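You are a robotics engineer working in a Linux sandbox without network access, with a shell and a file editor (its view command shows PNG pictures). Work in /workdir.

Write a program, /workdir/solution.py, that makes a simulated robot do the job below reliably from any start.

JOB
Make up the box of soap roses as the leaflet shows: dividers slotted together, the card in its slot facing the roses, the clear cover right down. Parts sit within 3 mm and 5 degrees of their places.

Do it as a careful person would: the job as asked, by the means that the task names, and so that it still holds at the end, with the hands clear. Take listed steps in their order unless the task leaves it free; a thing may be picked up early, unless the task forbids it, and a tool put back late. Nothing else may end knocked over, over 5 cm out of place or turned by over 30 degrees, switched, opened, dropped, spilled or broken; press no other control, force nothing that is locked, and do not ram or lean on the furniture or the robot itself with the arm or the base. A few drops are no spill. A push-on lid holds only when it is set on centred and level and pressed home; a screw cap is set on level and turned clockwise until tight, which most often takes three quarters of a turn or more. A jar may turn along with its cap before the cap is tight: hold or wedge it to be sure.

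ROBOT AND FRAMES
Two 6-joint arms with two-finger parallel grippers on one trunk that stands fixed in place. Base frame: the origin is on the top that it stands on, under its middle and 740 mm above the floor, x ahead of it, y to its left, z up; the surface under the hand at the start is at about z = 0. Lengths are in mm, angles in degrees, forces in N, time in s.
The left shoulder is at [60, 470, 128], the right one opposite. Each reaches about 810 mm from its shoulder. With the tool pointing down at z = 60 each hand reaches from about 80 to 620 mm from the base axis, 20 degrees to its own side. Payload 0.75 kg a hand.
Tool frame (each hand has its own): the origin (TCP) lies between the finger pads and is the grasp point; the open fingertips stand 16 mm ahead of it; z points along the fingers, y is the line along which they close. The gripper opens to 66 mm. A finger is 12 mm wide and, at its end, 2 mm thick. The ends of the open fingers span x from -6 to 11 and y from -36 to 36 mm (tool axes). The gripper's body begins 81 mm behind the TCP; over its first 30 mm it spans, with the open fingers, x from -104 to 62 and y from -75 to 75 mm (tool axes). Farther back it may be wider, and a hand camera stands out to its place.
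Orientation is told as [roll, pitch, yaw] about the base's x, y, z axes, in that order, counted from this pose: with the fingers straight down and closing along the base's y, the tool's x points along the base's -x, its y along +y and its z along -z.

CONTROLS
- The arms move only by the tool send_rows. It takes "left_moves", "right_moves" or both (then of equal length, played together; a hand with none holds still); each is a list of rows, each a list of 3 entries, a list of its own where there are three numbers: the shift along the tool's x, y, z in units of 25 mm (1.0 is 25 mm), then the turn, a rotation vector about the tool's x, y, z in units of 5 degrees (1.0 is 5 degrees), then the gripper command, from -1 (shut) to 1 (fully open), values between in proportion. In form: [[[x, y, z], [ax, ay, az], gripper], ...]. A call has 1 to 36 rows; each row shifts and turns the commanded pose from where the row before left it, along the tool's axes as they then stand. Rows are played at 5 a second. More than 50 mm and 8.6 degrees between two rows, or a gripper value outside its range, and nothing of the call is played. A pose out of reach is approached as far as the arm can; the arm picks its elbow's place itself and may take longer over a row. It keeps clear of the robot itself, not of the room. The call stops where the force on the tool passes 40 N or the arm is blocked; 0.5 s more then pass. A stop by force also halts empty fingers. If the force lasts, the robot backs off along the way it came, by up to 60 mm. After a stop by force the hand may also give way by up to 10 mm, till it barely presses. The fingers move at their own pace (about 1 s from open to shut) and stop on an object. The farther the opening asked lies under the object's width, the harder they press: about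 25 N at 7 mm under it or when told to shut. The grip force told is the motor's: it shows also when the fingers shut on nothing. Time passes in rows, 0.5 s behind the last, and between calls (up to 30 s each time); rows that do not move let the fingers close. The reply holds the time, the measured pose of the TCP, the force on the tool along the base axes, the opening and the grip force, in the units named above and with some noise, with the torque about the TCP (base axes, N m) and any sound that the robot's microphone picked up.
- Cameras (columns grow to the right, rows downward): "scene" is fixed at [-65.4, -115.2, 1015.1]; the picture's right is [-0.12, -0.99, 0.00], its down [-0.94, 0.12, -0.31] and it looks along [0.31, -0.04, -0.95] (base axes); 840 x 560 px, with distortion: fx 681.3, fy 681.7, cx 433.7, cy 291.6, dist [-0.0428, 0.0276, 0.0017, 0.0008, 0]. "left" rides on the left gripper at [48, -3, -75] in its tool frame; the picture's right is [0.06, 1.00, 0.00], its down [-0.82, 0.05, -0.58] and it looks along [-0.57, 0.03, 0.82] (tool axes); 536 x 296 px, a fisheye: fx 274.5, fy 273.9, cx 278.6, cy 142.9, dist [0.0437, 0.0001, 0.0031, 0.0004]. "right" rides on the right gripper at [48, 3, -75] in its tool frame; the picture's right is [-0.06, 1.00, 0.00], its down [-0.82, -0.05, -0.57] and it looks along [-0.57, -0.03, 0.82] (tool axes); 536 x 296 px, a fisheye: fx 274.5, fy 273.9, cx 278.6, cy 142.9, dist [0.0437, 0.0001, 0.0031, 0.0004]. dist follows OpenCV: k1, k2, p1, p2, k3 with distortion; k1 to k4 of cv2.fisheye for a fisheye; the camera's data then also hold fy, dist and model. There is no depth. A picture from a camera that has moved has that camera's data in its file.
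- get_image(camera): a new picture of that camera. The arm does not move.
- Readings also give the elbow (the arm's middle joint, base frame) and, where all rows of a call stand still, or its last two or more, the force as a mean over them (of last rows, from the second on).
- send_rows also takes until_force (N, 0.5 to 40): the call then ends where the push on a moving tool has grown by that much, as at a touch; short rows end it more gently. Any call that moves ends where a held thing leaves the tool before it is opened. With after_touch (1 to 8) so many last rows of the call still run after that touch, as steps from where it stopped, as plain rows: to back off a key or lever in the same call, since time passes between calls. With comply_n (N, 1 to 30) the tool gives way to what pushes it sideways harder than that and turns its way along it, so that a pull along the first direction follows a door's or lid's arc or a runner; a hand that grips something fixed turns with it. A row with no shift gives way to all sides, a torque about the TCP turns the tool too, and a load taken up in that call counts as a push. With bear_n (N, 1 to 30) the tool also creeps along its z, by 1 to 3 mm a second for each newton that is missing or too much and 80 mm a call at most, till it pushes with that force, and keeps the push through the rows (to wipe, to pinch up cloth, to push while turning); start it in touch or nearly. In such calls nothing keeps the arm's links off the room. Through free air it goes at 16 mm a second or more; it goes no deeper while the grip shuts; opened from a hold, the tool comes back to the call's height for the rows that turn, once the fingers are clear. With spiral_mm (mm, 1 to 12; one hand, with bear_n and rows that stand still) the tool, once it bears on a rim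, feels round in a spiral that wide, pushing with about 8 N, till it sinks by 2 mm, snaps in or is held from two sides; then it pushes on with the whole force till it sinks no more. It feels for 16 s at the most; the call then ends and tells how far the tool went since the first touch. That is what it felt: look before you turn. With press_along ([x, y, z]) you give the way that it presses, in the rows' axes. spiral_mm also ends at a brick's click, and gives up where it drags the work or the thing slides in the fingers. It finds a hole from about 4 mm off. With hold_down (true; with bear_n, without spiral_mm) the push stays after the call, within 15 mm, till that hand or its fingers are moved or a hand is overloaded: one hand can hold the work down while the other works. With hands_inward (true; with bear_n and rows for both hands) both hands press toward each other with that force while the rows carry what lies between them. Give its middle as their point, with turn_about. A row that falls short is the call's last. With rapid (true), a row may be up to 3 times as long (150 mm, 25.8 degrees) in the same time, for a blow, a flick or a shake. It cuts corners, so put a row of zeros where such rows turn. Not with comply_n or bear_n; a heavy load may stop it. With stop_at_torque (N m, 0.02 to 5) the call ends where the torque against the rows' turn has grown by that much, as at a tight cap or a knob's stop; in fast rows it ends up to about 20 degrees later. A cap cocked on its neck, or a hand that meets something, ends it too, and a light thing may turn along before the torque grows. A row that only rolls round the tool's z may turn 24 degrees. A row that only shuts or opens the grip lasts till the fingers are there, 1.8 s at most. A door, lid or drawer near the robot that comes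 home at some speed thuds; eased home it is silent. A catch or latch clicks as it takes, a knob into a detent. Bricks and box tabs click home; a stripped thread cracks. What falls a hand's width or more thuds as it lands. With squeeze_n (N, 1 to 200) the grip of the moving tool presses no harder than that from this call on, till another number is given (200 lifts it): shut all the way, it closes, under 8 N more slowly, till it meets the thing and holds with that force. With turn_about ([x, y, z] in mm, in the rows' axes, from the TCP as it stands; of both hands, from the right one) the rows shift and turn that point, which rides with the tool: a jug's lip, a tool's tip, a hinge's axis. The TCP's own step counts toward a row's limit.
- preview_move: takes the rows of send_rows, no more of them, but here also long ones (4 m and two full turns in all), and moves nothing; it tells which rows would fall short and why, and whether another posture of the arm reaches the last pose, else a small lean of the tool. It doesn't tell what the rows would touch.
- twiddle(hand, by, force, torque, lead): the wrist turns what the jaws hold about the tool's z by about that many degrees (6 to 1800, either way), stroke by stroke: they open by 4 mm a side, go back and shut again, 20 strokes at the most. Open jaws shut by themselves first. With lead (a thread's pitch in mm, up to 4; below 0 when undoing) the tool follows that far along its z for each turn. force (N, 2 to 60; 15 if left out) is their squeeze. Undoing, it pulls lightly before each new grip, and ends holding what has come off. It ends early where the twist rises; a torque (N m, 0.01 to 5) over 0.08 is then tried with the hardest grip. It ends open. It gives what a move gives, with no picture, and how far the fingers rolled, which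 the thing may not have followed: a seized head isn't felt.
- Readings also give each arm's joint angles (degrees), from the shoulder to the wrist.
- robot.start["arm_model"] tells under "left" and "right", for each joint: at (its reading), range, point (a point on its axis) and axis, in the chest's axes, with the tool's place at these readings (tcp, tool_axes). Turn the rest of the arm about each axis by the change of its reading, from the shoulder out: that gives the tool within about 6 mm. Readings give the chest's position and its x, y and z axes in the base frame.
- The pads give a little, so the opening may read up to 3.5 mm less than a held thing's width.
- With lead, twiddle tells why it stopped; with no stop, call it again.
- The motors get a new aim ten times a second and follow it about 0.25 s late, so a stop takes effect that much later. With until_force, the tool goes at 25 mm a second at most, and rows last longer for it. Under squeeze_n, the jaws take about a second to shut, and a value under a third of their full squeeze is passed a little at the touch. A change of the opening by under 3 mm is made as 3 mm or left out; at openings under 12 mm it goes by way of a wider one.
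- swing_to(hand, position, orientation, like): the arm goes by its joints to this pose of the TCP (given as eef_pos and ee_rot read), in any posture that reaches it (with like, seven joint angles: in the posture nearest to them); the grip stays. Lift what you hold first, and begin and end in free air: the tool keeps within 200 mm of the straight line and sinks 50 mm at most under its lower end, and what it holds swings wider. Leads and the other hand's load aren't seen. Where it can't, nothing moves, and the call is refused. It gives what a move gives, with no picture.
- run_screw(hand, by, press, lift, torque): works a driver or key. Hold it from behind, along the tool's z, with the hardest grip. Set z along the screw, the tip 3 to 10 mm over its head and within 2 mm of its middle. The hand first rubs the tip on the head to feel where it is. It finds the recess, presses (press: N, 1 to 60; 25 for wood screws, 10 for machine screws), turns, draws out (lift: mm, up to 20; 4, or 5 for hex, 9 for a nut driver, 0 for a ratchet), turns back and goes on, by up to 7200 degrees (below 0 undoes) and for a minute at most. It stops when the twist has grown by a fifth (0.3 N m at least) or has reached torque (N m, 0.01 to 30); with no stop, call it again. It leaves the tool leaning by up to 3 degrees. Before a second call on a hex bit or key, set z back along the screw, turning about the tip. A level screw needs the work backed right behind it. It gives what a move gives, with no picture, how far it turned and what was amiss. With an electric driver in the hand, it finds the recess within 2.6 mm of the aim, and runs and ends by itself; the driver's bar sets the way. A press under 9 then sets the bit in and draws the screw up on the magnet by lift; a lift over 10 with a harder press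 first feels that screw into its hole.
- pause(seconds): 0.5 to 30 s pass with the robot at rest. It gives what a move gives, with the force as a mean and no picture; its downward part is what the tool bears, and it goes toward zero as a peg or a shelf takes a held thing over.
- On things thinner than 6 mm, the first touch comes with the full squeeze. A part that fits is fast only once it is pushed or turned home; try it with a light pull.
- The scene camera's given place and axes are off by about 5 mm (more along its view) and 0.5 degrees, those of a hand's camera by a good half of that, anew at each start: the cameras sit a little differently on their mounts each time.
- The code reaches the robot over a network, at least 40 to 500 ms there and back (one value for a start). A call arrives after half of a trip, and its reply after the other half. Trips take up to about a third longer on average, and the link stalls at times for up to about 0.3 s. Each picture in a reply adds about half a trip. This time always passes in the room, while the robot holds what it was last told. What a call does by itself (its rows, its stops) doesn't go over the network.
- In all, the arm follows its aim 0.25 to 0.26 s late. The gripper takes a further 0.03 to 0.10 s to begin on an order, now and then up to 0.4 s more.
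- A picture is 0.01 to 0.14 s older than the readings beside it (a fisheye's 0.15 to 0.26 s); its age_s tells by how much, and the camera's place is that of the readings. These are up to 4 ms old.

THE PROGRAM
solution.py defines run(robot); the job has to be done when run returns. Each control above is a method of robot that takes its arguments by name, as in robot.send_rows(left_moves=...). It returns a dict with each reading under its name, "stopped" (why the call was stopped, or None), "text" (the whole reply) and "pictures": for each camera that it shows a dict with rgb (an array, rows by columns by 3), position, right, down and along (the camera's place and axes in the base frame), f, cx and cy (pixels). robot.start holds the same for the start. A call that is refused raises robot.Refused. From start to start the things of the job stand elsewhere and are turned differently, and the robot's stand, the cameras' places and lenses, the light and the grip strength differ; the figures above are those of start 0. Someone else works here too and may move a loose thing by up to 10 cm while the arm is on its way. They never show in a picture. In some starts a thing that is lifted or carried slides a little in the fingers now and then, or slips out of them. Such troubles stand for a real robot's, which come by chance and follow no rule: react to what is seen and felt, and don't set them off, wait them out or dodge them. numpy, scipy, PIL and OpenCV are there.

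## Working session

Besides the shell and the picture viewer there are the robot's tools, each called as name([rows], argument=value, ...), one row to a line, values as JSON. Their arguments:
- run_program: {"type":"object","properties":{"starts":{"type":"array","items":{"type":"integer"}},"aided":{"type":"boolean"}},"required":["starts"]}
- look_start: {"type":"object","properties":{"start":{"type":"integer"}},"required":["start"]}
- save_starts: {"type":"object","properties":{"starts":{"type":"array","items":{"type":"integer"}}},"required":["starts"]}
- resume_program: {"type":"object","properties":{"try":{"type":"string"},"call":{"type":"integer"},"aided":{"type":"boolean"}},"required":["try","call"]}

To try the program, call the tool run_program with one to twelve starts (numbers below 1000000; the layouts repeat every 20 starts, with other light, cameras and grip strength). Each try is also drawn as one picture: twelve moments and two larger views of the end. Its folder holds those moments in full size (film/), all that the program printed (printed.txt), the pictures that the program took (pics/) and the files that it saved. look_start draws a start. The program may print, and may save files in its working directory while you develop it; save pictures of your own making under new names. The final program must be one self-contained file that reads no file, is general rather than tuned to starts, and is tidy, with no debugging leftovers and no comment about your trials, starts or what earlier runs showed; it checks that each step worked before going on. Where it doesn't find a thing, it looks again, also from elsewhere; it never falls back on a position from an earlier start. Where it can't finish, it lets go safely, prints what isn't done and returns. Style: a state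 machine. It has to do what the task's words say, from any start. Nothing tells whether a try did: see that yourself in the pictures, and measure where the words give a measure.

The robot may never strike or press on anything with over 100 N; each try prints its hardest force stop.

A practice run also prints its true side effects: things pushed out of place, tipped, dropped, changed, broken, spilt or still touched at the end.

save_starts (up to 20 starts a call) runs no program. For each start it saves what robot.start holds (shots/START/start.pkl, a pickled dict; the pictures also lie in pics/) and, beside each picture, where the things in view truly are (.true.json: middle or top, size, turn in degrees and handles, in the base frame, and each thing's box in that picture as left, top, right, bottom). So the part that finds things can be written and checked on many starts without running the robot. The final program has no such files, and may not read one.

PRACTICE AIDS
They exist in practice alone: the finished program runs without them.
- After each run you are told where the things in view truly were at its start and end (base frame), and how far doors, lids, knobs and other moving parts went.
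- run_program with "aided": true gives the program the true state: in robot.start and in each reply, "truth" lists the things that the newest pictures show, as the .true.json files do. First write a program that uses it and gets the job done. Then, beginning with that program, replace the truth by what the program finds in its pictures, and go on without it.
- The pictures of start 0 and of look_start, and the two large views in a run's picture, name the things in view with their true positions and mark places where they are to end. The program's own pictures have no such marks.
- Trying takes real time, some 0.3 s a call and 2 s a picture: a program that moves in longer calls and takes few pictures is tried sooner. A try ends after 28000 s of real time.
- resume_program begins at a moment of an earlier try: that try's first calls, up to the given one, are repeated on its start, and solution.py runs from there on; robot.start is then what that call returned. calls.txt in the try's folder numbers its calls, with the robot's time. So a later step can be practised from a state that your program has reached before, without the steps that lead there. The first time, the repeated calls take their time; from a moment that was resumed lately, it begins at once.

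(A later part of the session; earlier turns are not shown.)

```bash
cd /workdir && cat src/f_arm.py src/g_bench.py src/h_lookout.py
```

```text
# ---------------------------------------------------------------- moving an arm

DEAD_BAND = np.array([0.2, 0.6, 0.35, 0.15, 0.15, 0.25])
FAST, GENTLE, SLOW = 36.0, 12.0, 3.0     # mm a row at the most


class Arm:
    """Takes the true tool along given poses, making up for the joints' offsets and friction."""

    def __init__(self, robot, world, hand):
        self.robot, self.world, self.hand = robot, world, hand
        self.chain = world.chains[hand]
        self.aim = read_pose(robot.start, hand)
        self.way, self.lag, self.band = np.zeros(6), np.zeros(6), DEAD_BAND
        self.jaws = FULL_OPENING
        self.note(robot.start)

    def note(self, reply):
        """Takes in a reply's readings; an arm at rest creeps, so those of the other one too."""
        for hand in HANDS:
            self.world.read(hand, read_pose(reply, hand), np.array(reply[hand + "_joint angles"])[Chain.JOINTS])
        self.opening = reply[self.hand + "_gripper_width"]

    @property
    def joints(self):
        return self.world.joints[self.hand]

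    @property
    def tool(self):
        return self.world.tool(self.hand)

    def posture(self, T):
        """The readings for the true pose T, if the arm holds it with room to spare; else None."""
        q = self.world.readings_for(self.hand, T)
        if q is None or (q < self.chain.limits[:, 0] + 7).any() or (q > self.chain.limits[:, 1] - 7).any():
            return None
        return q if q[2] > 24 and q[4] > 12 and abs(q[3]) < 80 else None

    def path(self, q, T, speed):
        """Readings along the way from q to the true pose T: straight, and turning as the joints do."""
        end = self.posture(T)
        if end is None:
            raise OutOfReach(f"the {self.hand} hand cannot reach {np.rint(T[:3, 3])}")
        a, b = (self.chain.forward(k)[:3, 3] for k in (q, end))
        turning = np.abs(end - q)[3:].sum() + abs(end[0] - q[0])
        count = int(np.ceil(1.3 * max(norm(b - a) / speed, turning / min(7.0, speed / 2.5)) + 0.01))
        way = []
        for step in np.arange(1, count + 1) / count:
            share = step - 0.3 * np.sin(2 * np.pi * step) / (2 * np.pi)
            mixed = q + share * (end - q)
            U = self.chain.forward(mixed)
            U[:3, 3] = a + share * (b - a)
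            straight = self.chain.solve(U, mixed)
            way.append(mixed if straight is None else straight)
        return way

    def move(self, *poses, speed=FAST, rest=1, free=True, **options):
        """Moves through the poses; returns why the robot stopped on the way, or None."""
        way = [self.joints]
        for T in poses:
            way += self.path(way[-1], T, speed)
        aims = []
        for before, q in zip(way, way[1:]):
            self.way = np.clip(self.way + (q - before) / 0.12, -1, 1)
            aims.append(self.chain.forward(q + self.way * self.band + self.lag))
        stopped = self.play(aims + aims[-1:] * rest, **options)
        if free and not stopped:
            short = np.clip(way[-1] - self.joints, -2, 2)
            self.lag += 0.5 * np.abs(self.way) * short
            self.band = np.clip(self.band + 0.2 * self.way * short, 0.5 * DEAD_BAND, 2 * DEAD_BAND)
        return stopped

    def miss(self, T, point=FINGER_TIP):
        """How far a point of the tool is from where the pose T would have it, and the turn."""
        return np.r_[apply(self.tool, point) - apply(T, point), difference(self.tool, T)[3:]]

    def settle(self, T, point=FINGER_TIP, within=0.7, tries=6):
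        """Nudges the arm against its friction till a point of the tool stands where T would have it."""
        for _ in range(tries):
            miss = self.miss(T, point)
            if norm(miss[:2]) < within and abs(miss[2]) < 2.5 and norm(miss[3:]) < 0.7:
                break
            self.move(T, speed=SLOW)

    def play(self, aims, **options):
        rows = []
        for aim in aims:
            gap = difference(aim, self.aim)
            count = int(max(norm(gap[:3]) / 48, norm(gap[3:]) / 8.3)) + 1
            for left in range(count, 0, -1):
                step = between(self.aim, aim, 1 / left)
                shift, spin = np.split(twist(inverse(self.aim) @ step), 2)
                rows.append([(shift / 25).tolist(), (spin / 5).tolist(), 2 * self.jaws / FULL_OPENING - 1])
                self.aim = step
        for first in range(0, len(rows), 36):
            reply = self.robot.send_rows(**{self.hand + "_moves": rows[first:first + 36]}, **options)
            self.note(reply)
            if reply["stopped"]:
                self.aim = self.chain.forward(self.joints + self.lag)
                self.way = np.zeros(6)
                return reply["stopped"]
        return None

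    def set_jaws(self, opening, rows=2, **options):
        self.jaws = float(np.clip(opening, 0, FULL_OPENING))
        return self.play([self.aim] * rows, **options)

    def picture(self):
        data = self.robot.get_image(camera=self.hand)["pictures"][self.hand]
        self.world.read(self.hand, camera_pose(data) @ inverse(self.chain.mount), self.joints)
        picture = Picture(data, self.hand, self.joints, self.opening)
        self.world.register(picture)
        return picture


# ---------------------------------------------------------------- moving about the bench

PARKED = {"left": tool_pose((210, 340, 250), -20), "right": tool_pose((240, -430, 260), 20)}
SIGHT = 28.0        # the angle from the tool's axis at which the camera sees most between the fingers
ALL_ROUND = np.arange(0, 360, 30)


class Bench:
    """Moves one arm at a time, clear of all that is known to stand on the bench."""

    def __init__(self, robot):
        self.world = World({hand: Chain(robot.start, hand) for hand in HANDS})
        self.arms = {hand: Arm(robot, self.world, hand) for hand in HANDS}
        self.parked = set()
        self.unknown = TALLEST      # below this height there may be things that the filter does not hold
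        self.board = pose((425, 0, BOARD_TOP), (0, 0, -90))     # a safe guess till it has been seen
        self.clips = []             # the poses and shapes of the plates that stood in the board's clips
        self.unrest = 0.0           # after a trouble, other views and grips than the handiest get their turn
        self.dice = np.random.default_rng(0)

    def before_leaflet(self, points):
        """How far the points are from where the leaflet may lean back behind the board."""
        return LEAFLET_FOOT + LEAFLET_SLOPE * points[:, 2] - apply(inverse(self.board), points)[:, 1]

    def on_board(self, points):
        """How far the points are inside the board's edge."""
        local = apply(inverse(self.board), points)[..., :2]
        return np.minimum(local - BOARD_LOW, BOARD_HIGH - local).min(-1)

    def held(self, hand):
        return next((name for name, holder in self.world.holders.items() if holder == hand), None)

    def gauge(self, arm, skip=(), load=True):
        """A function that gives the least gap round the hand for a pose of the tool and an opening."""
        world, held = self.world, self.held(arm.hand)
        solids = [(inverse(world.pose(name)), SHAPES[name]) for name in world.anchors
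                  if name not in skip and name != held]
        solids += [(inverse(world.tool(hand)), HAND_SHAPE) for hand in HANDS if hand not in (arm.hand, *skip)]
        carried = apply(world.grip(held), SHAPES[held].underside()) if held and load else np.empty((0, 3))

        def gap(T, opening):
            points = apply(T, np.r_[hand_points(opening), carried])
            x, y, z = points.T
            gaps = [z - self.unknown, self.before_leaflet(points), np.hypot(x, y) - np.where(z < 90, 55, 32)]
            gaps += [shape.distance(apply(U, points)) for U, shape in solids if norm(apply(U, T[:3, 3])) < 380]
            return min(g.min() for g in gaps)
        return gap

    @staticmethod
    def strain(arm, T):
        """How awkward a pose is for the arm; infinite if it cannot hold it."""
        q = arm.posture(T)
        if q is None:
            return np.inf
        return (np.maximum(0, [(55 - q[2]) / 14, (35 - q[4]) / 12, (abs(q[5]) - 145) / 12]) ** 2).sum()

    def take_turn(self, hand):
        """Parks the other arm, and gives the arm that is to move."""
        self.park(OTHER[hand])
        return self.arms[hand]

    def park(self, hand):
        if hand not in self.parked:
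            self.travel(self.arms[hand], PARKED[hand])
            self.parked.add(hand)

    @staticmethod
    def above(arm, T, height, limit):
        """T brought up to the height and back to the limit in x, and in towards the shoulder if need be."""
        U = pose((min(0, limit - T[0, 3]), 0, max(0, height - T[2, 3]))) @ T
        inward = unit(arm.chain.shoulder[:2] - U[:2, 3])
        poses = (pose((*inward * back, 0)) @ U for back in range(0, 81, 10))
        return next((V for V in poses if arm.posture(V) is not None), None)

    def route(self, arm, T, margin):
        """The lowest way up, across and down that leaves the margin all round."""
        here, gap, opening = arm.tool, self.gauge(arm), max(arm.opening, arm.jaws)
        if norm(T[:2, 3] - here[:2, 3]) < 12 and norm(difference(T, here)[3:]) < 6:
            return [T]
        routes = []
        for height, limit in itertools.product(range(90, 271, 30), (500, 370)):
            way = [self.above(arm, U, height, x) for U, x in ((here, 500), (here, limit), (T, limit), (T, 500))]
            if any(U is None for U in way):
                continue
            steps = [arm.posture(way[0])]
            for U in way[1:]:
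                steps += arm.path(steps[-1], U, FAST)
            least = min(gap(self.world.tool(arm.hand, q=q), opening) for q in steps)
            if least > margin:
                return way + [T]
            routes.append((least, way + [T]))
        least, way = max(routes, key=lambda route: route[0], default=(0, None))
        if least < 5:
            raise OutOfReach(f"the {arm.hand} hand has no free way to {np.rint(T[:3, 3])}")
        return way

    def travel(self, arm, T, margin=22, speed=FAST):
        self.parked.discard(arm.hand)
        way = self.route(arm, T, margin)
        way = [U for U, V in zip(way, way[1:]) if norm(difference(U, V)) > 1] + [T]
        stopped = arm.move(*way, speed=speed)
        if stopped:
            raise Trouble(f"the {arm.hand} arm stopped on its way: {stopped}")

    def view_pose(self, arm, point, distance, slant, yaws=ALL_ROUND, margin=24):
        """The handiest pose from which the camera sees the point at about that slant from the vertical."""
        gap, options = self.gauge(arm), []
        for farther in (0, 50, 110):
            sight = arm.chain.mount[:3, 3] + (distance + farther) * apply(turn(y=-SIGHT), (0, 0, 1))
            for yaw, extra in itertools.product(yaws, range(-12 * (slant > 30), max(25, 60 - slant), 12)):
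                T = tool_pose(point, yaw, slant + extra - SIGHT) @ pose(-sight)
                swing = abs(wrap(heading(T) - heading(arm.tool)))
                cost = self.strain(arm, T) + abs(extra) / 8 + farther / 25 + swing / 120
                options.append((cost + self.unrest * self.dice.uniform(-1, 1), T))
            options.sort(key=lambda option: option[0])
            while options and options[0][0] < (np.inf if farther > 100 else 2 + farther / 25):
                _, T = options.pop(0)
                if gap(T, FULL_OPENING) > margin:
                    return T
        raise OutOfReach(f"the {arm.hand} camera cannot get a view of {np.rint(point)}")


# ---------------------------------------------------------------- finding and measuring the things

SURVEY = [("right", tool_pose((230, -160, 240), 0, -15)), ("right", tool_pose((250, -340, 250), 0, -15)),
          ("right", tool_pose((300, -290, 260), -90, -15)), ("right", tool_pose((300, -130, 230), 70)),
          ("left", tool_pose((230, 130, 240), 0, -15)), ("left", tool_pose((330, 290, 240), -80, -10)),
          ("left", tool_pose((240, 0, 230), -20, -5)), ("left", tool_pose((230, 260, 250), 0, -15)),
          ("right", tool_pose((230, -460, 260), 0, -15)), ("right", tool_pose((300, -400, 250), 110, -15))]
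LEAST_RATING = {"cover": 0.45}


def is_rose(name):
    return isinstance(SHAPES[name], Rose)


def doubt(name):
    """How far a part may be from where a search puts it: plates lean, the cover may tilt."""
    if is_rose(name):
        return np.r_[5, 5, 0.3, 0, 0, 0]
    return np.r_[5, 5, 3, 2.5, 2.5, 3] if name == "cover" else np.r_[5, 5, 0.2, 2.5, 0.1, 3]


def middle(name):
    return np.array([0, 0, {"tray": FLOOR, "cover": 55, "card": 30}.get(name, 20)])


def nearer_hand(point):
    return "left" if point[1] > 0 else "right"


class Lookout(Bench):
    """Searches for things with the hand cameras and keeps their poses up to date."""

    def __init__(self, robot):
        super().__init__(robot)
        self.calibrated = set()
        self.first_pictures = {hand: Picture(robot.start["pictures"][hand], hand, arm.joints, arm.opening)
                               for hand, arm in self.arms.items()}

    def spot(self, name):
        return apply(self.world.pose(name), middle(name))

    def shoot(self, arm, T):
        if not self.held(arm.hand):
            arm.jaws = FULL_OPENING
        self.travel(arm, T)
        picture = arm.picture()
        if arm.hand in self.first_pictures:
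            self.world.find_mount([self.first_pictures.pop(arm.hand), picture])
            say("mount", arm.hand, self.world.x[self.world.slots[arm.hand][12:18]])  #D
        elif self.world.sigma(arm.hand)[12:15].max() > 0.08 and arm.opening > FULL_OPENING - 2:
            self.world.fit(picture, None, 6)
        return picture

    def view(self, hand, point, distance, slant, yaws=ALL_ROUND):
        arm = self.take_turn(hand)
        return self.shoot(arm, self.view_pose(arm, point, distance, slant, yaws))

    def second_view(self, hand, point, distance, slant):
        """A view from another side than the one that the hand has now."""
        yaw = heading(self.arms[hand].tool @ DOWN)
        for turns in ((-110, -80, -50, 50, 80, 110), (-30, -15, 15, 30)):
            with contextlib.suppress(OutOfReach):
                return self.view(hand, point, distance, slant, yaw + np.array(turns))
        return self.view(hand, point, distance, slant)

    def confirm(self, pictures, name, slack=None, guess=None):
        """Fits a thing, which may have shifted by the slack or more, to pictures; tells whether it is there."""
        for scale in (0,) if slack is None else (1, 4):
            twin, total = self.world.clone(), Fit()
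            if scale:
                twin.loosen(name, slack * scale)
            for picture in pictures:
                twin.loosen(picture.hand, np.full(6, 0.25 * (scale > 1)))
                total += twin.fit(picture, name, 16 + 2 * scale, guess)
                say("", show=(twin, picture, [name]))  #D
            say("confirm", name, total.there, total, *[f"x{scale}"] * (scale > 1))  #D
            if total.there:
                self.world.adopt(twin)
                break
        for picture in pictures:
            self.world.register(picture)
        return total.there

    def tray_in(self, picture, near, half):
        self.world.register(picture)
        rating, guess = search_tray(picture, near, half, empty=not self.world.fixtures)
        say("tray search", rating, twist(guess)[[0, 1, 5]])  #D
        if "tray" in self.world.anchors and abs(wrap(heading(guess) - heading(self.world.pose("tray")))) > 90:
            guess = guess @ turn(z=180)
        return guess if rating > 0.6 else None

    def measure_tray(self, hand, near):
        """Looks for the tray round a place and tells its front from its back; says whether that worked."""
        first = self.view(hand, near, 320, 8)
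        guess = self.tray_in(first, near, 210)
        if guess is None:
            return False
        second = self.second_view(hand, guess[:3, 3], 270, 12)
        twin = self.world.clone()
        guesses = [guess] if twin.fixtures else [guess, guess @ turn(z=180)]
        best, *others = twin.choose([first, second], "tray", guesses, STANDING * 40)
        say("tray", best, "|", others, twist(twin.pose("tray"))[[0, 1, 5]], show=(twin, second, ["tray"]))  #D
        if not best.there or any(best.merit < other.merit + 0.05 for other in others):
            return False
        self.world.adopt(twin)
        self.calibrated.add(hand)
        return True

    def find_tray(self):
        """Searches for the tray with the free hands: where it last was, and then all over the bench."""
        hands = [hand for hand in HANDS if not self.held(hand)]
        if "tray" in self.world.anchors:
            near = self.spot("tray")
            for hand in sorted(hands, key=lambda hand: hand != nearer_hand(near)):
                with contextlib.suppress(OutOfReach):
                    if self.measure_tray(hand, near):
                        return
        for hand, T in SURVEY:
            guess = self.tray_in(self.shoot(self.take_turn(hand), T), (300, -130), 300) if hand in hands else None
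            with contextlib.suppress(OutOfReach):
                if guess is not None and self.measure_tray(hand, guess[:3, 3]):
                    return
        raise Lost("tray")

    def calibrate(self, hand):
        """Has the arm's errors measured against the tray before the arm is first relied on."""
        for slant in (10, 25):
            if hand in self.calibrated:
                return
            picture = self.view(hand, self.spot("tray"), 320, slant)
            guess = self.tray_in(picture, self.spot("tray"), 180)
            if guess is None or norm(guess[:2, 3] - self.spot("tray")[:2]) > 45:
                continue
            if self.confirm([picture], "tray", guess=guess):
                if self.confirm([self.second_view(hand, self.spot("tray"), 270, 20)], "tray", STANDING * 0.1):
                    self.calibrated.add(hand)
        if hand not in self.calibrated:
            raise Lost("tray")

    def missing(self):
        return [name for name in KIND if name not in self.world.anchors]

    def note_found(self, name, T):
        """Puts a part on what is under it: the tray, the board or the table."""
        local = inverse(self.world.pose("tray")) @ T
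        if (np.abs(local[:2, 3]) < (INNER, POCKET + 5)).all():
            self.world.put(name, raised(local, FLOOR), doubt(name), "tray")
        else:
            beside = is_rose(name) and bool(self.clips) and self.on_board(T[:3, 3]) < 0
            self.world.put(name, raised(T, -BOARD_TOP * beside), doubt(name))

    def recognise(self, pictures):
        """Puts the missing parts where these pictures show them; returns the weak matches."""
        world, hints = self.world, []
        for picture in pictures:
            world.register(picture)

        def vacant(places):
            points = np.c_[places, np.full(len(places), BOARD_TOP + 20)]
            free = (places[:, 0] > 70) & (self.before_leaflet(points) > -30) & (np.abs(places[:, 1]) < 700)
            for other in world.anchors:
                if SHAPES[other].colour in (STEPS[kind][0].colour, "red"):
                    free &= SHAPES[other].distance(apply(inverse(world.pose(other)), points)) > 15
            return free

        for kind in sorted(STEPS, key=lambda kind: kind != "cover"):
            names = [name for name in self.missing() if KIND[name] == kind]
            for name, (rating, T) in zip(names, PATTERNS[kind].search(pictures, vacant, len(names)) if names else []):
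                say("search", name, rating, twist(T)[[0, 1, 5]], off_truth(name, T))  #D
                if rating > LEAST_RATING.get(kind, 0.7):
                    self.note_found(name, T)
                elif rating > 0.15:
                    hints.append((name, T))
        return hints

    def close_up(self, hand, name, T):
        """A picture of a part at T from the side on which it shows best."""
        if is_rose(name):
            return self.view(hand, apply(T, middle(name)), 190, 10)
        sideways = np.r_[45:136:22.5] if name == "card" else np.r_[45:136:22.5, 225:316:22.5]
        for yaws in (heading(T) + sideways, ALL_ROUND):
            with contextlib.suppress(OutOfReach):
                return self.view(hand, apply(T, middle(name)), 320 if name == "cover" else 230, 35, yaws)
        raise OutOfReach(f"the {hand} camera cannot get a view of the {name}")

    def look_round(self, places):
        """Pictures of the places given and then of the whole bench, each with whether enough has been seen."""
        for place in places:
            with contextlib.suppress(OutOfReach):
                yield self.view(nearer_hand(place), place, 330, 10), False
                yield self.second_view(nearer_hand(place), place, 300, 25), True
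        for count, (hand, T) in enumerate(SURVEY, 1):
            self.calibrate(hand)
            yield self.shoot(self.take_turn(hand), T), count >= 6

    def survey(self, places=()):
        """Looks till all parts are found, and takes a closer look where one might be."""
        pictures, visited = [], []
        for picture, enough in self.look_round(places):
            pictures.append(picture)
            self.confirm([picture], "tray", STANDING * 0.1)
            for name, T in self.recognise(pictures) if enough else ():
                if name in self.missing() and all(norm(T[:3, 3] - other) > 30 for other in visited):
                    visited.append(T[:3, 3])
                    with contextlib.suppress(OutOfReach):
                        close = self.close_up(nearer_hand(T[:3, 3]), name, T)
                        pictures.append(close)
                        self.recognise([close])
            if not self.missing():
                return
        raise Trouble("not found: " + ", ".join(self.missing()))
```

```bash
cd /workdir && cat src/i_plan.py src/j_job.py
```

```text
# ---------------------------------------------------------------- choosing hands and grips

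def pinch(along, height, lean):
    """The tool's pose on a part, with the fingertips at that place."""
    return tool_pose((along, 0, height), 0, lean) @ pose(-FINGER_TIP)


def plate_grips(height, offsets, facings=(0,)):
    return [(abs(along) / 35 + (along > 0) * 0.5 + (lean / 25) ** 2, turn(z=facing) @ pinch(along, height, lean))
            for along, lean, facing in itertools.product(offsets, (0, 10, 20, 30), facings)]


def middle_grips(height):
    return [((lean / 16) ** 2, pinch(0, height, lean)) for lean in (0, 12, 24)]


@dataclass
class Handling:
    grips: list         # (cost, the tool's pose on the part)
    spins: tuple        # the turns that leave the part looking the same
    width: float        # between the pads
    approach: float     # the opening before it is gripped
    release: float      # the opening that lets it go
    entry: float        # how high above its seat it first meets the box
    squeeze: float = 200

    def holds(self, opening):
        """Whether shut jaws with this opening have the part between them."""
        return 0.7 * self.width - 0.9 < opening < 1.2 * self.width + 3


ROSE = Handling(middle_grips(22), tuple(range(0, 360, 15)), 46, 58, 52, 28, 5)
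HANDLING = {
    "long divider": Handling(plate_grips(15.5, (0, -15, -46)), (0, 180), 2, 22, 12, 25.5),
    "short divider": Handling(plate_grips(15.5, (-17, -28, -40, 17)), (0, 180), 2, 22, 12, 28),
    "card": Handling(plate_grips(43, (0,), (0, 180)), (0,), 1, 22, 10, 25.5),
    "pink rose": ROSE,
    "purple rose": ROSE,
    "cover": Handling(middle_grips(COVER_TOP + 3), (0, 180), 14, 40, 30, 26),
}
HOVER = 40.0
DETOUR = 3.5    # the cost of passing a part from one hand to the other


@dataclass
class Task:
    name: str
    seat: np.ndarray
    hand: str
    grip: np.ndarray
    direct: bool                # else it is passed to the other hand
    end: np.ndarray = None      # the seat, turned the way in which the part goes in


class Planner(Lookout):
    """Works out which hand takes which part to which seat, and with what grip."""

    def stance(self, arm, gap, T, handling, grip, opening):
        """The handiest way to hold a part that stands at T: its cost, and the spin that it takes."""
        options = []
        for spin in handling.spins if norm((T[:3, 3] - arm.chain.shoulder)[:2]) < 760 else ():
            tool = T @ turn(z=spin) @ grip
            cost = self.strain(arm, raised(tool, HOVER))
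            if cost < np.inf and (room := gap(tool, opening)) > 0.5:
                options.append((cost + max(0, 6 - room) ** 2 / 9, turn(z=spin)))
        return min(options, key=lambda option: option[0], default=(np.inf, None))

    def costs(self, hand, T, handling, opening, skip):
        arm = self.arms[hand]
        gap = self.gauge(arm, [*skip, *HANDS], load=False)
        return np.array([self.stance(arm, gap, T, handling, grip, opening)[0] for _, grip in handling.grips])

    def standing(self, name):
        """A part's pose as it is to be gripped: a plate that leans in its clips counts as upright."""
        T = self.world.pose(name)
        if name == "cover":
            return T
        return pose(apply(T, (0, 0, 4)) - (0, 0, 4), (0, 0, heading(T)))

    def approach(self, name):
        """The opening with which the hand comes to a part; there is less room in the tray."""
        handling = HANDLING[KIND[name]]
        return handling.release if self.world.holders[name] == "tray" else handling.approach

    def plan(self, names, seats):
        """The first task of the best pairing of like parts with seats."""
        handling, tray = HANDLING[KIND[names[0]]], self.world.pose("tray")
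        own = np.array([cost + self.unrest * self.dice.random() for cost, _ in handling.grips])
        picks = {(hand, name): own + self.costs(hand, self.standing(name), handling, self.approach(name), [name])
                 for hand in HANDS for name in names}
        places = {(hand, i): self.costs(hand, tray @ seat, handling, handling.release, names)
                  for hand in HANDS for i, seat in enumerate(seats)}

        def best(name, i):
            options = []
            for hand, direct in itertools.product(HANDS, (True, False)):
                rest = places[hand, i] if direct else (own + places[OTHER[hand], i]).min() + DETOUR
                total = picks[hand, name] + rest
                if direct or handling is ROSE:
                    options.append((total.min(), Task(name, seats[i], hand, handling.grips[total.argmin()][1], direct)))
            return min(options, key=lambda option: option[0])

        pairings = ([best(name, i) for i, name in enumerate(order)] for order in itertools.permutations(names))
        pairing = min(pairings, key=lambda tasks: sum(min(cost, 30) for cost, _ in tasks))
        cost, task = min(pairing, key=lambda option: option[0])
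        say("plan", cost, task.name, task.seat[:2, 3], task.hand, twist(task.grip @ pose(FINGER_TIP) @ DOWN), task.direct)  #D
        if cost == np.inf:
            raise OutOfReach(f"no hand can bring the {task.name} to its seat")
        return task

    def free_places(self, name):
        """Points of the board, and the room that there is round each for a part."""
        grid = apply(self.board, lattice(np.arange(-300, 301, 10), np.arange(-220, 11, 10), [8]))
        solids = [(self.world.pose(other), SHAPES[other]) for other in self.world.anchors if other != name]
        room = np.min([shape.distance(apply(inverse(T), grid)) for T, shape in solids + self.clips], 0)
        return grid - (0, 0, 8), room

    def relay_place(self, task):
        """A free place on the board at which both hands can hold a rose."""
        arm = self.arms[task.hand]
        grid, room = self.free_places(task.name)
        reach = np.max([norm((grid - self.arms[hand].chain.shoulder)[:, :2]) for hand in HANDS], 0)
        penalty = np.maximum(0, reach - 530) + 3 * np.maximum(0, 50 - room) + 1e3 * (room < 33)
        gap = self.gauge(arm, load=False)
        for point in grid[np.argsort(penalty)[:min(20, (penalty < 1e3).sum())]]:
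            T = pose(point)
            cost, spin = self.stance(arm, gap, T, ROSE, task.grip, ROSE.approach)
            if cost + self.costs(OTHER[task.hand], T, ROSE, ROSE.approach, [task.name]).min() < 6:
                return T @ spin
        raise OutOfReach("there is no free place to pass a rose on")


# ---------------------------------------------------------------- the job

TOLERANCE = 3.0
MOST_TROUBLES = 7       # with one part
MOST_CORRECTIONS = 3
NUDGE = STANDING * 1.0  # how far the tray may be pushed as a part goes in


def slack(name):
    """How a part may shift and turn in the fingers."""
    if is_rose(name):
        return np.r_[0.6, 0.6, 3, 0, 0, 0]
    return np.r_[2, 1, 2, 3, 4, 4] if name == "cover" else np.r_[2, 0.5, 2, 1.5, 3, 0.6]


def play(name):
    """How a part may shift and turn as it is let go."""
    if is_rose(name):
        return np.r_[2, 2, 0.1, 0, 0, 0]
    return np.r_[1, 1, 2, 1, 1, 0.7] if name == "cover" else np.r_[1, 1, 2, 2, 1.5, 0.7]


class Job(Planner):
    """The state machine: each state is a method that returns the next state."""

    def __init__(self, robot):
        super().__init__(robot)
        self.refused = robot.Refused
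        self.seats = {}         # the parts that are in, with their seats
        self.task = None
        self.watchers = []      # the arms whose cameras look at the seat
        self.tray_lost = True
        self.last_seen = []     # where the missing parts last were
        self.troubles, self.corrections = collections.Counter(), collections.Counter()
        self.flaws = {}         # the parts that could not be brought nearer to their seats, and how far off
        self.trouble = None

    def run(self):
        state = self.search
        while state:
            say("==", state.__name__)  #D
            try:
                state = state()
            except (Trouble, self.refused) as trouble:
                self.trouble = trouble
                say("!!", trouble)  #D
                state = self.recover

    @property
    def handling(self):
        return HANDLING[KIND[self.task.name]]

    @property
    def waiting(self):
        return [name for name in KIND if name not in self.seats]

    # ------------------------------------------------------------ states

    def search(self):
        """Finds the tray and whatever part is missing."""
        self.unknown = TALLEST
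        if self.tray_lost:
            self.find_tray()
            self.tray_lost = False
        if any(self.held(hand) for hand in HANDS):
            self.unknown = BOARD_TOP + 10
            return self.carry if self.task.direct else self.relay
        if self.missing():
            self.survey(self.last_seen)
        if not self.clips:
            self.inspect("right", "long divider")
            T = self.standing("long divider")
            self.board = T @ turn(z=180 * (T[0, 1] < 0))
            self.clips = [(self.world.pose(name), SHAPES[name]) for name in KIND
                          if not is_rose(name) and name != "cover"]
        self.last_seen, self.unknown = [], BOARD_TOP + 10
        return self.choose

    def choose(self):
        """Settles on the next part, its seat, the hand and the grip."""
        if not self.waiting:
            return self.finish
        kind = KIND[self.waiting[0]]
        names = [name for name in self.waiting if KIND[name] == kind]
        seats = [seat for seat in STEPS[kind][1] if not any(seat is taken for taken in self.seats.values())]
        for name in names:
            if self.world.holders[name] == "tray":
                place = self.world.grip(name)[:2, 3]
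                names, seats = [name], [min(seats, key=lambda seat: norm(seat[:2, 3] - place))]
                break
        self.unrest = min(3, max(self.troubles[name] for name in names))
        self.task = self.plan(names, seats)
        return self.pick

    def pick(self):
        """Grips the part and lifts it."""
        world, task, handling, name = self.world, self.task, self.handling, self.task.name
        arm = self.take_turn(task.hand)
        self.inspect(task.hand, name)
        opening = self.approach(name)
        _, spin = self.stance(arm, self.gauge(arm, [name]), self.standing(name), handling, task.grip, opening)
        if spin is None:
            raise Trouble(f"the {name} cannot be gripped as planned")

        def target(height):
            return raised(self.standing(name) @ spin @ task.grip, height)

        arm.jaws = opening
        self.travel(arm, target(HOVER))
        if self.confirm([arm.picture()], name, STANDING * 0.5) is False:
            raise Lost(name)
        report("before grip", world, name)  #D
        arm.move(target(20), speed=GENTLE)
        arm.settle(target(20), within=1.0)
        self.lower(arm, target, (9, 0), free=True)
        arm.settle(target(0), within=1.5, tries=2)
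        say("at grip", arm.miss(target(0)))  #D
        arm.set_jaws(0, squeeze_n=handling.squeeze)
        say("shut", arm.opening, arm.miss(target(0)))  #D
        if not handling.holds(arm.opening):
            self.withdraw(arm, opening)
            raise Lost(name)
        off = twist(task.grip @ inverse(arm.tool) @ self.standing(name) @ spin)
        world.put(name, inverse(task.grip) @ pose6(off * (1, 0, 1, 0, 1, 0)), slack(name) * 0.4, task.hand)
        world.fixtures.discard(name)
        self.lift(arm, 25)
        self.confirm([arm.picture()], name)
        report("lifted", world, name)  #D
        return self.carry if task.direct else self.relay

    def relay(self):
        """Sets a rose down where the other hand can take it."""
        task = self.task
        arm = self.take_turn(task.hand)
        T = self.relay_place(task)
        say("relay at", T[:3, 3])  #D
        self.set_down(arm, T)
        return self.choose

    def carry(self):
        """Brings the part over its seat, and has the other camera watch."""
        task, handling, name = self.task, self.handling, self.task.name
        arm = self.take_turn(task.hand)
        _, spin = self.stance(arm, self.gauge(arm, load=False), self.world.pose("tray") @ task.seat, handling,
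                              task.grip, handling.release)
        if spin is None:
            raise OutOfReach(f"the {name} cannot be brought to its seat")
        task.end = task.seat @ spin
        self.travel(arm, self.over_seat(80 if name == "cover" else handling.entry + 22))
        self.watchers = [arm] if is_rose(name) else [*self.watch(arm), arm]
        self.sight(slack(name))
        return self.line_up

    def line_up(self):
        """Lines the part up just over the mouth of its seat."""
        name, arm = self.task.name, self.arms[self.task.hand]
        foot, entry = self.world.grip(name)[:3, 3], self.handling.entry
        arm.move(self.over_seat(entry + 9), speed=GENTLE)
        arm.settle(self.over_seat(entry + 9), foot, 1.0, 3)
        self.sight(slack(name) * 0.3)
        self.lower(arm, self.over_seat, [entry + 3], free=True)
        arm.settle(self.over_seat(entry + 3), foot)
        return self.set_in if is_rose(name) else self.slide_in

    def set_in(self):
        """Stands a rose in the middle of its cell."""
        name, arm = self.task.name, self.arms[self.task.hand]
        foot = self.world.grip(name)[:3, 3]
        self.lower(arm, self.over_seat, (22, 13, 5), free=True)
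        arm.settle(self.over_seat(4), foot, 0.6, 4)
        for height in (0, -2.5):
            self.lower(arm, self.over_seat, [height])
            if arm.miss(self.over_seat(0), foot)[2] < 2:
                break
        place = apply(inverse(self.world.pose("tray")), self.world.pose(name)[:3, 3])
        report("release", self.world, name)  #D
        self.world.put(name, pose((*place[:2], FLOOR)), play(name) * 0.3, "tray")
        self.withdraw(arm, self.handling.release)
        return self.check

    def slide_in(self):
        """Lowers a part along its guides, and lets go when it is seen to be down."""
        name, arm = self.task.name, self.arms[self.task.hand]
        foot, heights = self.world.grip(name)[:3, 3], np.linspace(self.handling.entry - 2, -1, 6)
        self.lower(arm, self.over_seat, heights[:3])
        self.sight(slack(name) * 0.5, NUDGE, self.watchers[:1])
        if self.misfit(name, raised(self.task.end, heights[2])) > 7.5:
            raise Trouble(f"the {name} has caught on an edge")
        self.lower(arm, self.over_seat, heights[3:5])
        for depth in (1, 3.5, 6):
            self.lower(arm, self.over_seat, [-depth])
            if arm.miss(self.over_seat(0), foot)[2] < 0.7:
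                break
        self.sight(slack(name) * 0.5, NUDGE)
        if self.misfit(name, self.task.end) > 5:
            raise Trouble(f"the {name} does not go right down")
        self.world.put(name, inverse(self.world.pose("tray")) @ self.world.pose(name), play(name), "tray")
        self.withdraw(arm, self.handling.release)
        return self.check

    def check(self):
        """Measures how the part sits now that it is free."""
        task, name = self.task, self.task.name
        self.arms[task.hand].set_jaws(FULL_OPENING)
        self.sight(play(name) * (0.5 if is_rose(name) else 1), NUDGE)
        if self.sits(name, task.end, 3.2):
            self.seats[name] = task.seat
            if "divider" in name:
                self.world.fixtures.add(name)
        return self.review if self.waiting == ["cover"] and name != "cover" else self.choose

    def review(self):
        """Measures all the roses once more before the cover goes on."""
        centre = self.spot("tray")
        pictures = [self.view(nearer_hand(centre), centre, 240, 0)]
        self.track(pictures, "tray", NUDGE)
        pictures.append(self.second_view(nearer_hand(centre), centre, 240, 0))
        self.track(pictures[1:], "tray", NUDGE * 0.2)
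        for name in filter(is_rose, KIND):
            if self.confirm(pictures, name, play(name) * 0.4) is False:
                raise Lost(name)
            report("review", self.world, name)  #D
            if not self.sits(name, self.seats[name], 2.2 + 0.3 * self.corrections[name]):
                del self.seats[name]
        return self.choose

    def recover(self):
        """Backs off after a trouble, and notes what has to be looked for."""
        name = self.task.name if self.task else None
        self.troubles[name] += 1
        self.unrest = min(3, self.troubles[name])
        lost = [self.trouble.name] if isinstance(self.trouble, Lost) else []
        arm = self.arms[self.task.hand] if self.task else None
        if arm and self.held(arm.hand):
            lost = [other for other in lost if other != name] if self.handling.holds(arm.opening) else [name]
        for other in lost:
            if other == "tray":
                self.tray_lost = True
            else:
                self.last_seen.append(self.spot(other) * (1, 1, 0))
                self.world.forget(other)
                self.seats.pop(other, None)
        if arm and arm.tool[2, 3] < 150:
            with contextlib.suppress(Trouble, self.refused):
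                self.lift(arm, 30)
        return self.search if self.troubles[name] < MOST_TROUBLES else self.finish

    def finish(self):
        """Puts down what is still in a hand, takes the hands away, and tells what is not done."""
        for hand, arm in self.arms.items():
            with contextlib.suppress(Trouble, self.refused):
                if self.held(hand):
                    self.put_aside(self.take_turn(hand))
        for hand in HANDS:
            with contextlib.suppress(Trouble, self.refused):
                self.park(hand)
        for name, misfit in self.flaws.items():
            print(f"Not done: the {name} sits {misfit:.1f} mm off its place.")
        if self.waiting:
            print(f"Not done: {', '.join(self.waiting)} ({self.trouble}).")
        elif not self.flaws:
            print("The box is made up.")

    # ------------------------------------------------------------ measuring

    def inspect(self, hand, name):
        picture = self.close_up(hand, name, self.world.pose(name))
        if self.world.holders[name] == "tray":
            self.track([picture], "tray", NUDGE)
        self.track([picture], name, STANDING * 2)

    def track(self, pictures, name, shift):
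        if not self.confirm(pictures, name, shift):
            raise Lost(name)

    def sight(self, shift, tray_shift=NUDGE * 0.3, arms=None):
        """Measures the tray and the task's part afresh."""
        pictures = [arm.picture() for arm in arms or self.watchers]
        self.track(pictures, "tray", tray_shift)
        self.track(pictures, self.task.name, shift)
        report("sight", self.world, self.task.name)  #D

    def watch(self, arm):
        """Brings the other hand's camera to where it sees the part go in, if there is such a place."""
        watcher, T = self.arms[OTHER[arm.hand]], self.world.pose("tray") @ self.task.seat
        point = apply(T, middle(self.task.name) + (0, 0, 15))
        way = point - watcher.chain.shoulder
        yaws = np.degrees(np.arctan2(way[1], way[0])) + np.arange(-70, 71, 10)
        watcher.jaws = FULL_OPENING
        for least in (30, 15):
            with contextlib.suppress(OutOfReach):
                oblique = yaws[np.abs(wrap(yaws - heading(T), 180)) > least]
                self.travel(watcher, self.view_pose(watcher, point, 300, 60, oblique, 15), 15)
                return [watcher]
        return []

    def misfit(self, name, seat):
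        """How far a part's foot is at the most from where a seat in the tray would have it."""
        T = inverse(self.world.pose("tray")) @ self.world.pose(name)
        if is_rose(name):
            return norm((T - seat)[:2, 3])
        if name == "cover":
            ends = [(-100, 0, 0), (100, 0, 0)]
            return norm((apply(T, ends) - apply(seat, ends)) * (0.4, 0.4, 1)).max()
        foot = SHAPES[name].underside()
        return norm(apply(T, foot) - apply(seat, foot)).max()

    def sits(self, name, seat, limit):
        """Whether a part is to stay as it is: it is within the limit of its seat, or cannot be taken up again."""
        misfit = self.misfit(name, seat)
        say("misfit", name, misfit)  #D
        self.flaws.pop(name, None)
        if misfit > limit and self.corrections[name] < MOST_CORRECTIONS:
            with contextlib.suppress(OutOfReach):
                self.plan([name], [seat])
                self.corrections[name] += 1
                return False
        if misfit > max(limit, TOLERANCE):
            self.flaws[name] = misfit
        return True

    # ------------------------------------------------------------ moving a part

    def over_seat(self, height):
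        """The tool's pose that holds the task's part so high above its seat."""
        return self.world.pose("tray") @ raised(self.task.end, height) @ inverse(self.world.grip(self.task.name))

    @staticmethod
    def lower(arm, target, heights, free=False):
        for height in heights:
            stopped = arm.move(target(height), speed=SLOW, free=free)
            say("down", height, arm.miss(target(height))[:3].round(1))  #D
            if stopped or arm.miss(target(height))[2] > 10:
                raise Trouble(f"the {arm.hand} hand is held up on its way down")

    def lift(self, arm, height, speed=SLOW):
        T = self.above(arm, arm.tool, arm.tool[2, 3] + height, np.inf)
        if T is None or arm.move(T, speed=speed, free=speed > SLOW):
            raise Trouble(f"the {arm.hand} hand did not come up freely")

    def withdraw(self, arm, opening):
        arm.set_jaws(opening)
        self.lift(arm, 12)
        self.lift(arm, 35, GENTLE)

    def set_down(self, arm, T):
        name = self.held(arm.hand)
        down = T @ inverse(self.world.grip(name))
        self.travel(arm, raised(down, 25))
        self.lower(arm, lambda height: raised(down, height), (12, 4, -2))
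        self.world.put(name, T, doubt(name))
        self.withdraw(arm, HANDLING[KIND[name]].approach)

    def put_aside(self, arm):
        """Sets what the hand holds on the roomiest part of the board that it reaches."""
        name = self.held(arm.hand)
        grid, room = self.free_places(name)
        gap = self.gauge(arm, load=False)
        for point in grid[np.argsort(-room)[:400:8]]:
            _, spin = self.stance(arm, gap, pose(point), self.handling, self.task.grip, self.handling.approach)
            if spin is not None:
                return self.set_down(arm, pose(point) @ spin)
        raise OutOfReach(f"there is no place to put the {name} down")


def run(robot):
    Job(robot).run()
```

```bash
cd /workdir && cat dev/show.py dev/rec.py dev/build.py dev/end.py dev/stat.py dev/log.sh; ls dev; ls -d runs/* 2>/dev/null | head -80; ls
```

```text
"""python dev/show.py RUN [sSCALE] [cCOLS] calls...: overlays from the snapshots of a run (N or N:x:y:w:h)"""
import sys;sys.path.insert(0,'/workdir/dev')
from off import *
def world_of(st,s):
    w=World({h:Chain(st,h) for h in HANDS});vars(w).update({k:(v.astype(float) if k=='P' else copy.copy(v)) for k,v in s.items() if v is not None})
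    if s['P'] is None:w.P*=1e-4
    return w
def picture_of(L,t):
    p=L[t[0]-1][2]['pictures'][t[1]];return Picture({**p,'rgb':cv2.imread(p['file'])[...,::-1]},*t[1:])
if __name__=='__main__':
    import pickle;d='/workdir/runs/'+sys.argv[1];a=sys.argv[2:];st,L=load(d);opt={v[0]:float(v[1:]) for v in a if v[0] in 'sc'};sc=opt.get('s',1.4)
    want={int(v.split(':')[0]):[int(u) for u in v.split(':')[1:]] for v in a if v[0].isdigit()};last={};ims={}
    for kind,call,s,tags,name,_ in pickle.load(open(d+'/snaps.pkl','rb')):
        if kind=='post' and call in want:last[call,tags[0][0],name]=s,tags[0]
    for (call,k,name),(s,t) in last.items():
        w=world_of(st,s);p=picture_of(L,t);w.register(p);ims[call,k,t[1]]=overlay(C,w,p,[name],sc,base=ims.get((call,k,t[1])))
    out=[]
    for (call,k,h),im in ims.items():
        if want[call]:x,y,w,hh=[int(v*sc) for v in want[call]];im=cv2.getRectSubPix(im,(w,hh),(x,y))
        cv2.putText(im,f'{k}{h[0]}',(5,20),0,.7,(0,255,255),2);out.append(im)
    sheet(out,int(opt.get('c',2)))
import pickle,traceback,os,time
T0=time.time()
np.set_printoptions(precision=2,suppress=True,linewidth=200)
REC=None
def say(*a,show=None):
    if REC is None:return
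    if show and REC.replay:REC.robot.show(len(REC.log),*show)
    if show:REC.snaps.append(('post',len(REC.log),state(show[0],False),[tag(show[1])],show[2][0],None))
    if a!=('',):print(f'[{len(REC.log)}]',*[round(float(v),2) if isinstance(v,(float,np.floating)) else v for v in a],file=REC.out,flush=True)
def state(w,full):return dict(x=w.x.copy(),P=w.P.astype('f4') if full else None,joints=dict(w.joints),anchors=dict(w.anchors),holders=dict(w.holders),fixtures=set(w.fixtures))
def tag(p):return (getattr(p,'call',0),p.hand,p.joints,p.opening)
plain_confirm,plain_picture=Lookout.confirm,Arm.picture
def confirm(s,pictures,name,slack=None,guess=None):
    before=state(s.world,True);r=plain_confirm(s,pictures,name,slack,guess)
    if r is not True:REC.snaps.append(('pre',len(REC.log),before,[tag(p) for p in pictures],name,slack))
    return r
def picture(s):
    p=plain_picture(s);p.call=len(REC.log);return p
Lookout.confirm,Arm.picture=confirm,picture
def truth(*names):
    T=REC.last.get('truth') or []
    return [(t['name'][:9],t['centre'],t['yaw'],t['tilt']) for t in T if any(n in t['name'] for n in names)]
def in_tray(*names):
    T=REC.last.get('truth') or [];tr=[t for t in T if t['name']=='gift tray']
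    if not tr:return None
    U=inverse(pose((*tr[0]['centre'][:2],9),(0,0,tr[0]['yaw'])))
    return [(t['name'][:9],apply(U,t['centre']).round(1).tolist(),float(wrap(t['yaw']-tr[0]['yaw'])),t['tilt']) for t in T if any(n in t['name'] for n in names) and norm(apply(U,t['centre'])[:2])<130]
def off_truth(name,T):
    key=KIND[name].split()[0];C=[t for t in REC.start.get('truth') or [] if key in t['name']]
    return np.round(min((T[:2,3]-t['centre'][:2] for t in C),key=norm)) if C else ''
def report(label,w,name):
    if REC is None:return
    U=inverse(w.pose('tray'))@w.pose(name);c=apply(U,(0,0,{'cover':43.5,'card':29}.get(name,14 if 'div' in name else 20.5)));key=KIND[name].split()[0]
    T=REC.last.get('truth') or [];tr=[t for t in T if t['name']=='gift tray']
    if tr:REC.tray=tr[0]
    out=''
    if getattr(REC,'tray',None):
        V=inverse(pose((*REC.tray['centre'][:2],9),(0,0,REC.tray['yaw'])));C=[t for t in T if key in t['name']]
        if C:t=min(C,key=lambda t:norm(apply(V,t['centre'])-c));out=f"true {apply(V,t['centre']).round(1)} {wrap(t['yaw']-REC.tray['yaw'],180):.0f} t{t['tilt']}"
    say(label,name,c.round(1),f'{wrap(heading(U),180):.1f} r{np.degrees(U[2,1]):.1f} p{-np.degrees(U[2,0]):.1f}',out,'tray',twist(w.pose('tray'))[[0,1,5]].round(1))
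class Recorder:
    def __init__(s,robot):
        global REC
        REC=s;s.robot=robot;s.start=robot.start;s.Refused=robot.Refused;s.log=[];s.snaps=[];s.last=robot.start
        s.replay=type(robot).__name__=='Replay';s.out=None if s.replay else open('debug.txt','w')
    def __getattr__(s,name):
        def call(**kw):
            t=time.time();r=getattr(s.robot,name)(**kw);r['real']=time.time()-t;s.log.append((name,kw,r));s.last=r
            if r.get('stopped'):say('   STOP',r['stopped'])
            for line in r.get('text','').split('\n'):
                if 'sound' in line or 'hear' in line:say('   ',line[:200])
            return r
        return call
    def save(s):
        def slim(r):
            r=dict(r);r['pictures']={c:{k:v for k,v in p.items() if k!='rgb'} for c,p in (r.get('pictures') or {}).items()};return r
        if not s.replay:pickle.dump((slim(s.start),[(n,k,slim(r)) for n,k,r in s.log]),open('log.pkl','wb'));pickle.dump(s.snaps,open('snaps.pkl','wb'))
real_run=run
def run(robot):
    robot=Recorder(robot)
    try: real_run(robot)
    except Exception:
        if robot.replay:raise
        say(traceback.format_exc());print(traceback.format_exc()[-300:])
    finally: say('real',time.time()-T0,'cpu',time.process_time());robot.save()
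import glob,sys,re
src=''.join(open(f).read() for f in sorted(glob.glob('/workdir/src/*.py')))
open('/workdir/dev/core.py','w').write(src)
if sys.argv[1:]==['final']:
    out=''.join(l for l in src.splitlines(True) if not l.rstrip().endswith('#D'))
    out=re.sub(r'\n{4,}','\n\n\n',out);open('/workdir/solution.py','w').write(out)
elif len(sys.argv)>1:
    extra=''.join('\n\n'+open('/workdir/dev/'+f).read() for f in sys.argv[1:])
    open('/workdir/solution.py','w').write(src+extra)
"""python dev/end.py RUNPREFIX: the parts' true offsets from their seats at the end (last truth seen of each)"""
import sys,glob,pickle,re;sys.path.insert(0,'/workdir/dev')
from core import *
def offsets(T):
    tr=next(t for t in T if 'tray' in t['name']);V=inverse(pose((*tr['centre'][:2],9),(0,0,tr['yaw'])));out=[]
    for kind,(sh,seats) in STEPS.items():
        for t in T:
            if all(k in t['name'] for k in kind.split()):
                p=apply(V,t['centre']);s=min(seats,key=lambda s:norm(s[:2,3]-p[:2]));out.append((kind[:2]+kind.split()[-1][0],(p-s[:3,3])[:2],p[2]+9,wrap(t['yaw']-tr['yaw']-heading(s),360 if kind=='card' else 180),t.get('tilt',0)))
    return out
if __name__=='__main__':
  for pre in sys.argv[1:]:
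    for d in sorted(glob.glob(f'/workdir/runs/{pre}*')):
        st,L=pickle.load(open(d+'/log.pkl','rb'));T=next(r['truth'] for n,k,r in L[::-1] if r.get('truth') and sum('rose' in t['name'] and 'soap rose b' not in t['name'] and 'leaf' not in t['name'] for t in r['truth'])>=6)
        print(d[-7:],' '.join(f'{k}:{norm(o):.1f}'+(f'/z{z:.0f}' if k[2]!='r' else '')+(f'/t{t}' if t>1 else '') for k,o,z,y,t in offsets(T)))
"""python dev/stat.py RUNPREFIX...: true and estimated offsets of the parts after each placing / review"""
import sys,glob,re,numpy as np
np.set_printoptions(precision=1,suppress=True,linewidth=200)
rows={'check':[],'review':[]}
for pre in sys.argv[1:]:
  for d in sorted(glob.glob(f'/workdir/runs/{pre}*')):
    L=open(d+'/debug.txt').read().split('\n');last=None
    for l in L:
        m=re.match(r'\[(\d+)\] (sight|review) (\w+ rose \d) \[(.*?)\].*true \[(.*?)\]',l)
        if m:last=m
        if 'misfit' in l and 'rose' in l and last and last[3] in l:
            e=np.array(last[4].split(),float)[:2];t=np.array(last[5].split(),float)[:2]
            seat=np.array([63*np.round(e[0]/63),29 if e[1]>0 else -35])
            rows['check' if last[2]=='sight' else 'review'].append(np.r_[t-seat,e-t,e[1]>0]);last=None
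for k,v in rows.items():
    v=np.array(v)
    if not len(v):continue
    print(k,len(v),'true misfit',np.sort(np.hypot(v[:,0],v[:,1])))
    print('  est err',np.sort(np.hypot(v[:,2],v[:,3])))
    for b in (0,1):print('  row',b,'true mean',v[v[:,4]==b,:2].mean(0),'sd',v[v[:,4]==b,:2].std(0),'err mean',v[v[:,4]==b,2:4].mean(0),'sd',v[v[:,4]==b,2:4].std(0))
#!/bin/bash
# dev/log.sh RUN [from [to]] [grep -v pattern]
awk -v a=${2:-0} -v b=${3:-99999} '{if(match($0,/^\[[0-9]+\]/)){n=substr($0,2,RLENGTH-2)+0}; if(n>=a&&n<=b)print}' /workdir/runs/$1/debug.txt | grep -v '^ ' | grep -Ev "${4:-^$}" | sed 's/confirm //; s/long divider/L/g; s/short divider /S/g; s/pink rose /P/g; s/purple rose /V/g; s/ tray \[.*\]$//; s/  */ /g; s/\[ /[/g' | cut -c1-170
a.png
b.png
ba.py
base.py
build.py
cam.py
chan.py
core.py
ed.py
edge.py
end.py
fit_finger.py
fit_tray.py
head.py
kin.py
lint.py
load.py
log.sh
m0.png
m1.png
m2.png
m3.png
m4.png
mont.py
off.py
pics.py
rec.py
replay.py
show.py
stat.py
t1.py
t10.py
t11.py
t12.py
t13.py
t14.py
t15.py
t2.py
t3.py
t4.py
t5.py
t6.py
t7.py
t8.py
t9.py
tab.py
track.py
tray_fit.pkl
viz.py
x_fric.py
x_job.py
x_long.py
x_look.py
x_survey.py
zoom.py
runs/002_start1
runs/003_start0
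runs/004_start0
runs/005_start0
runs/006_start0
runs/007_start1
runs/007_start10
runs/007_start13
runs/007_start16
runs/007_start4
runs/007_start8
runs/008_start0
runs/009_start0
runs/010_start0
runs/011_start1
runs/012_start0
runs/013_start0
runs/014_start0
runs/015_start0
runs/015_start3
runs/016_start0
runs/016_start10
runs/016_start16
runs/016_start3
runs/017_start0
runs/017_start10
runs/017_start16
runs/017_start3
runs/017_start5
runs/017_start8
runs/018_start1
runs/018_start11
runs/018_start12
runs/018_start13
runs/018_start14
runs/018_start15
runs/018_start17
runs/018_start2
runs/018_start4
runs/018_start6
runs/018_start7
runs/018_start9
dev
pics
runs
shots
solution.py
src
start0
```

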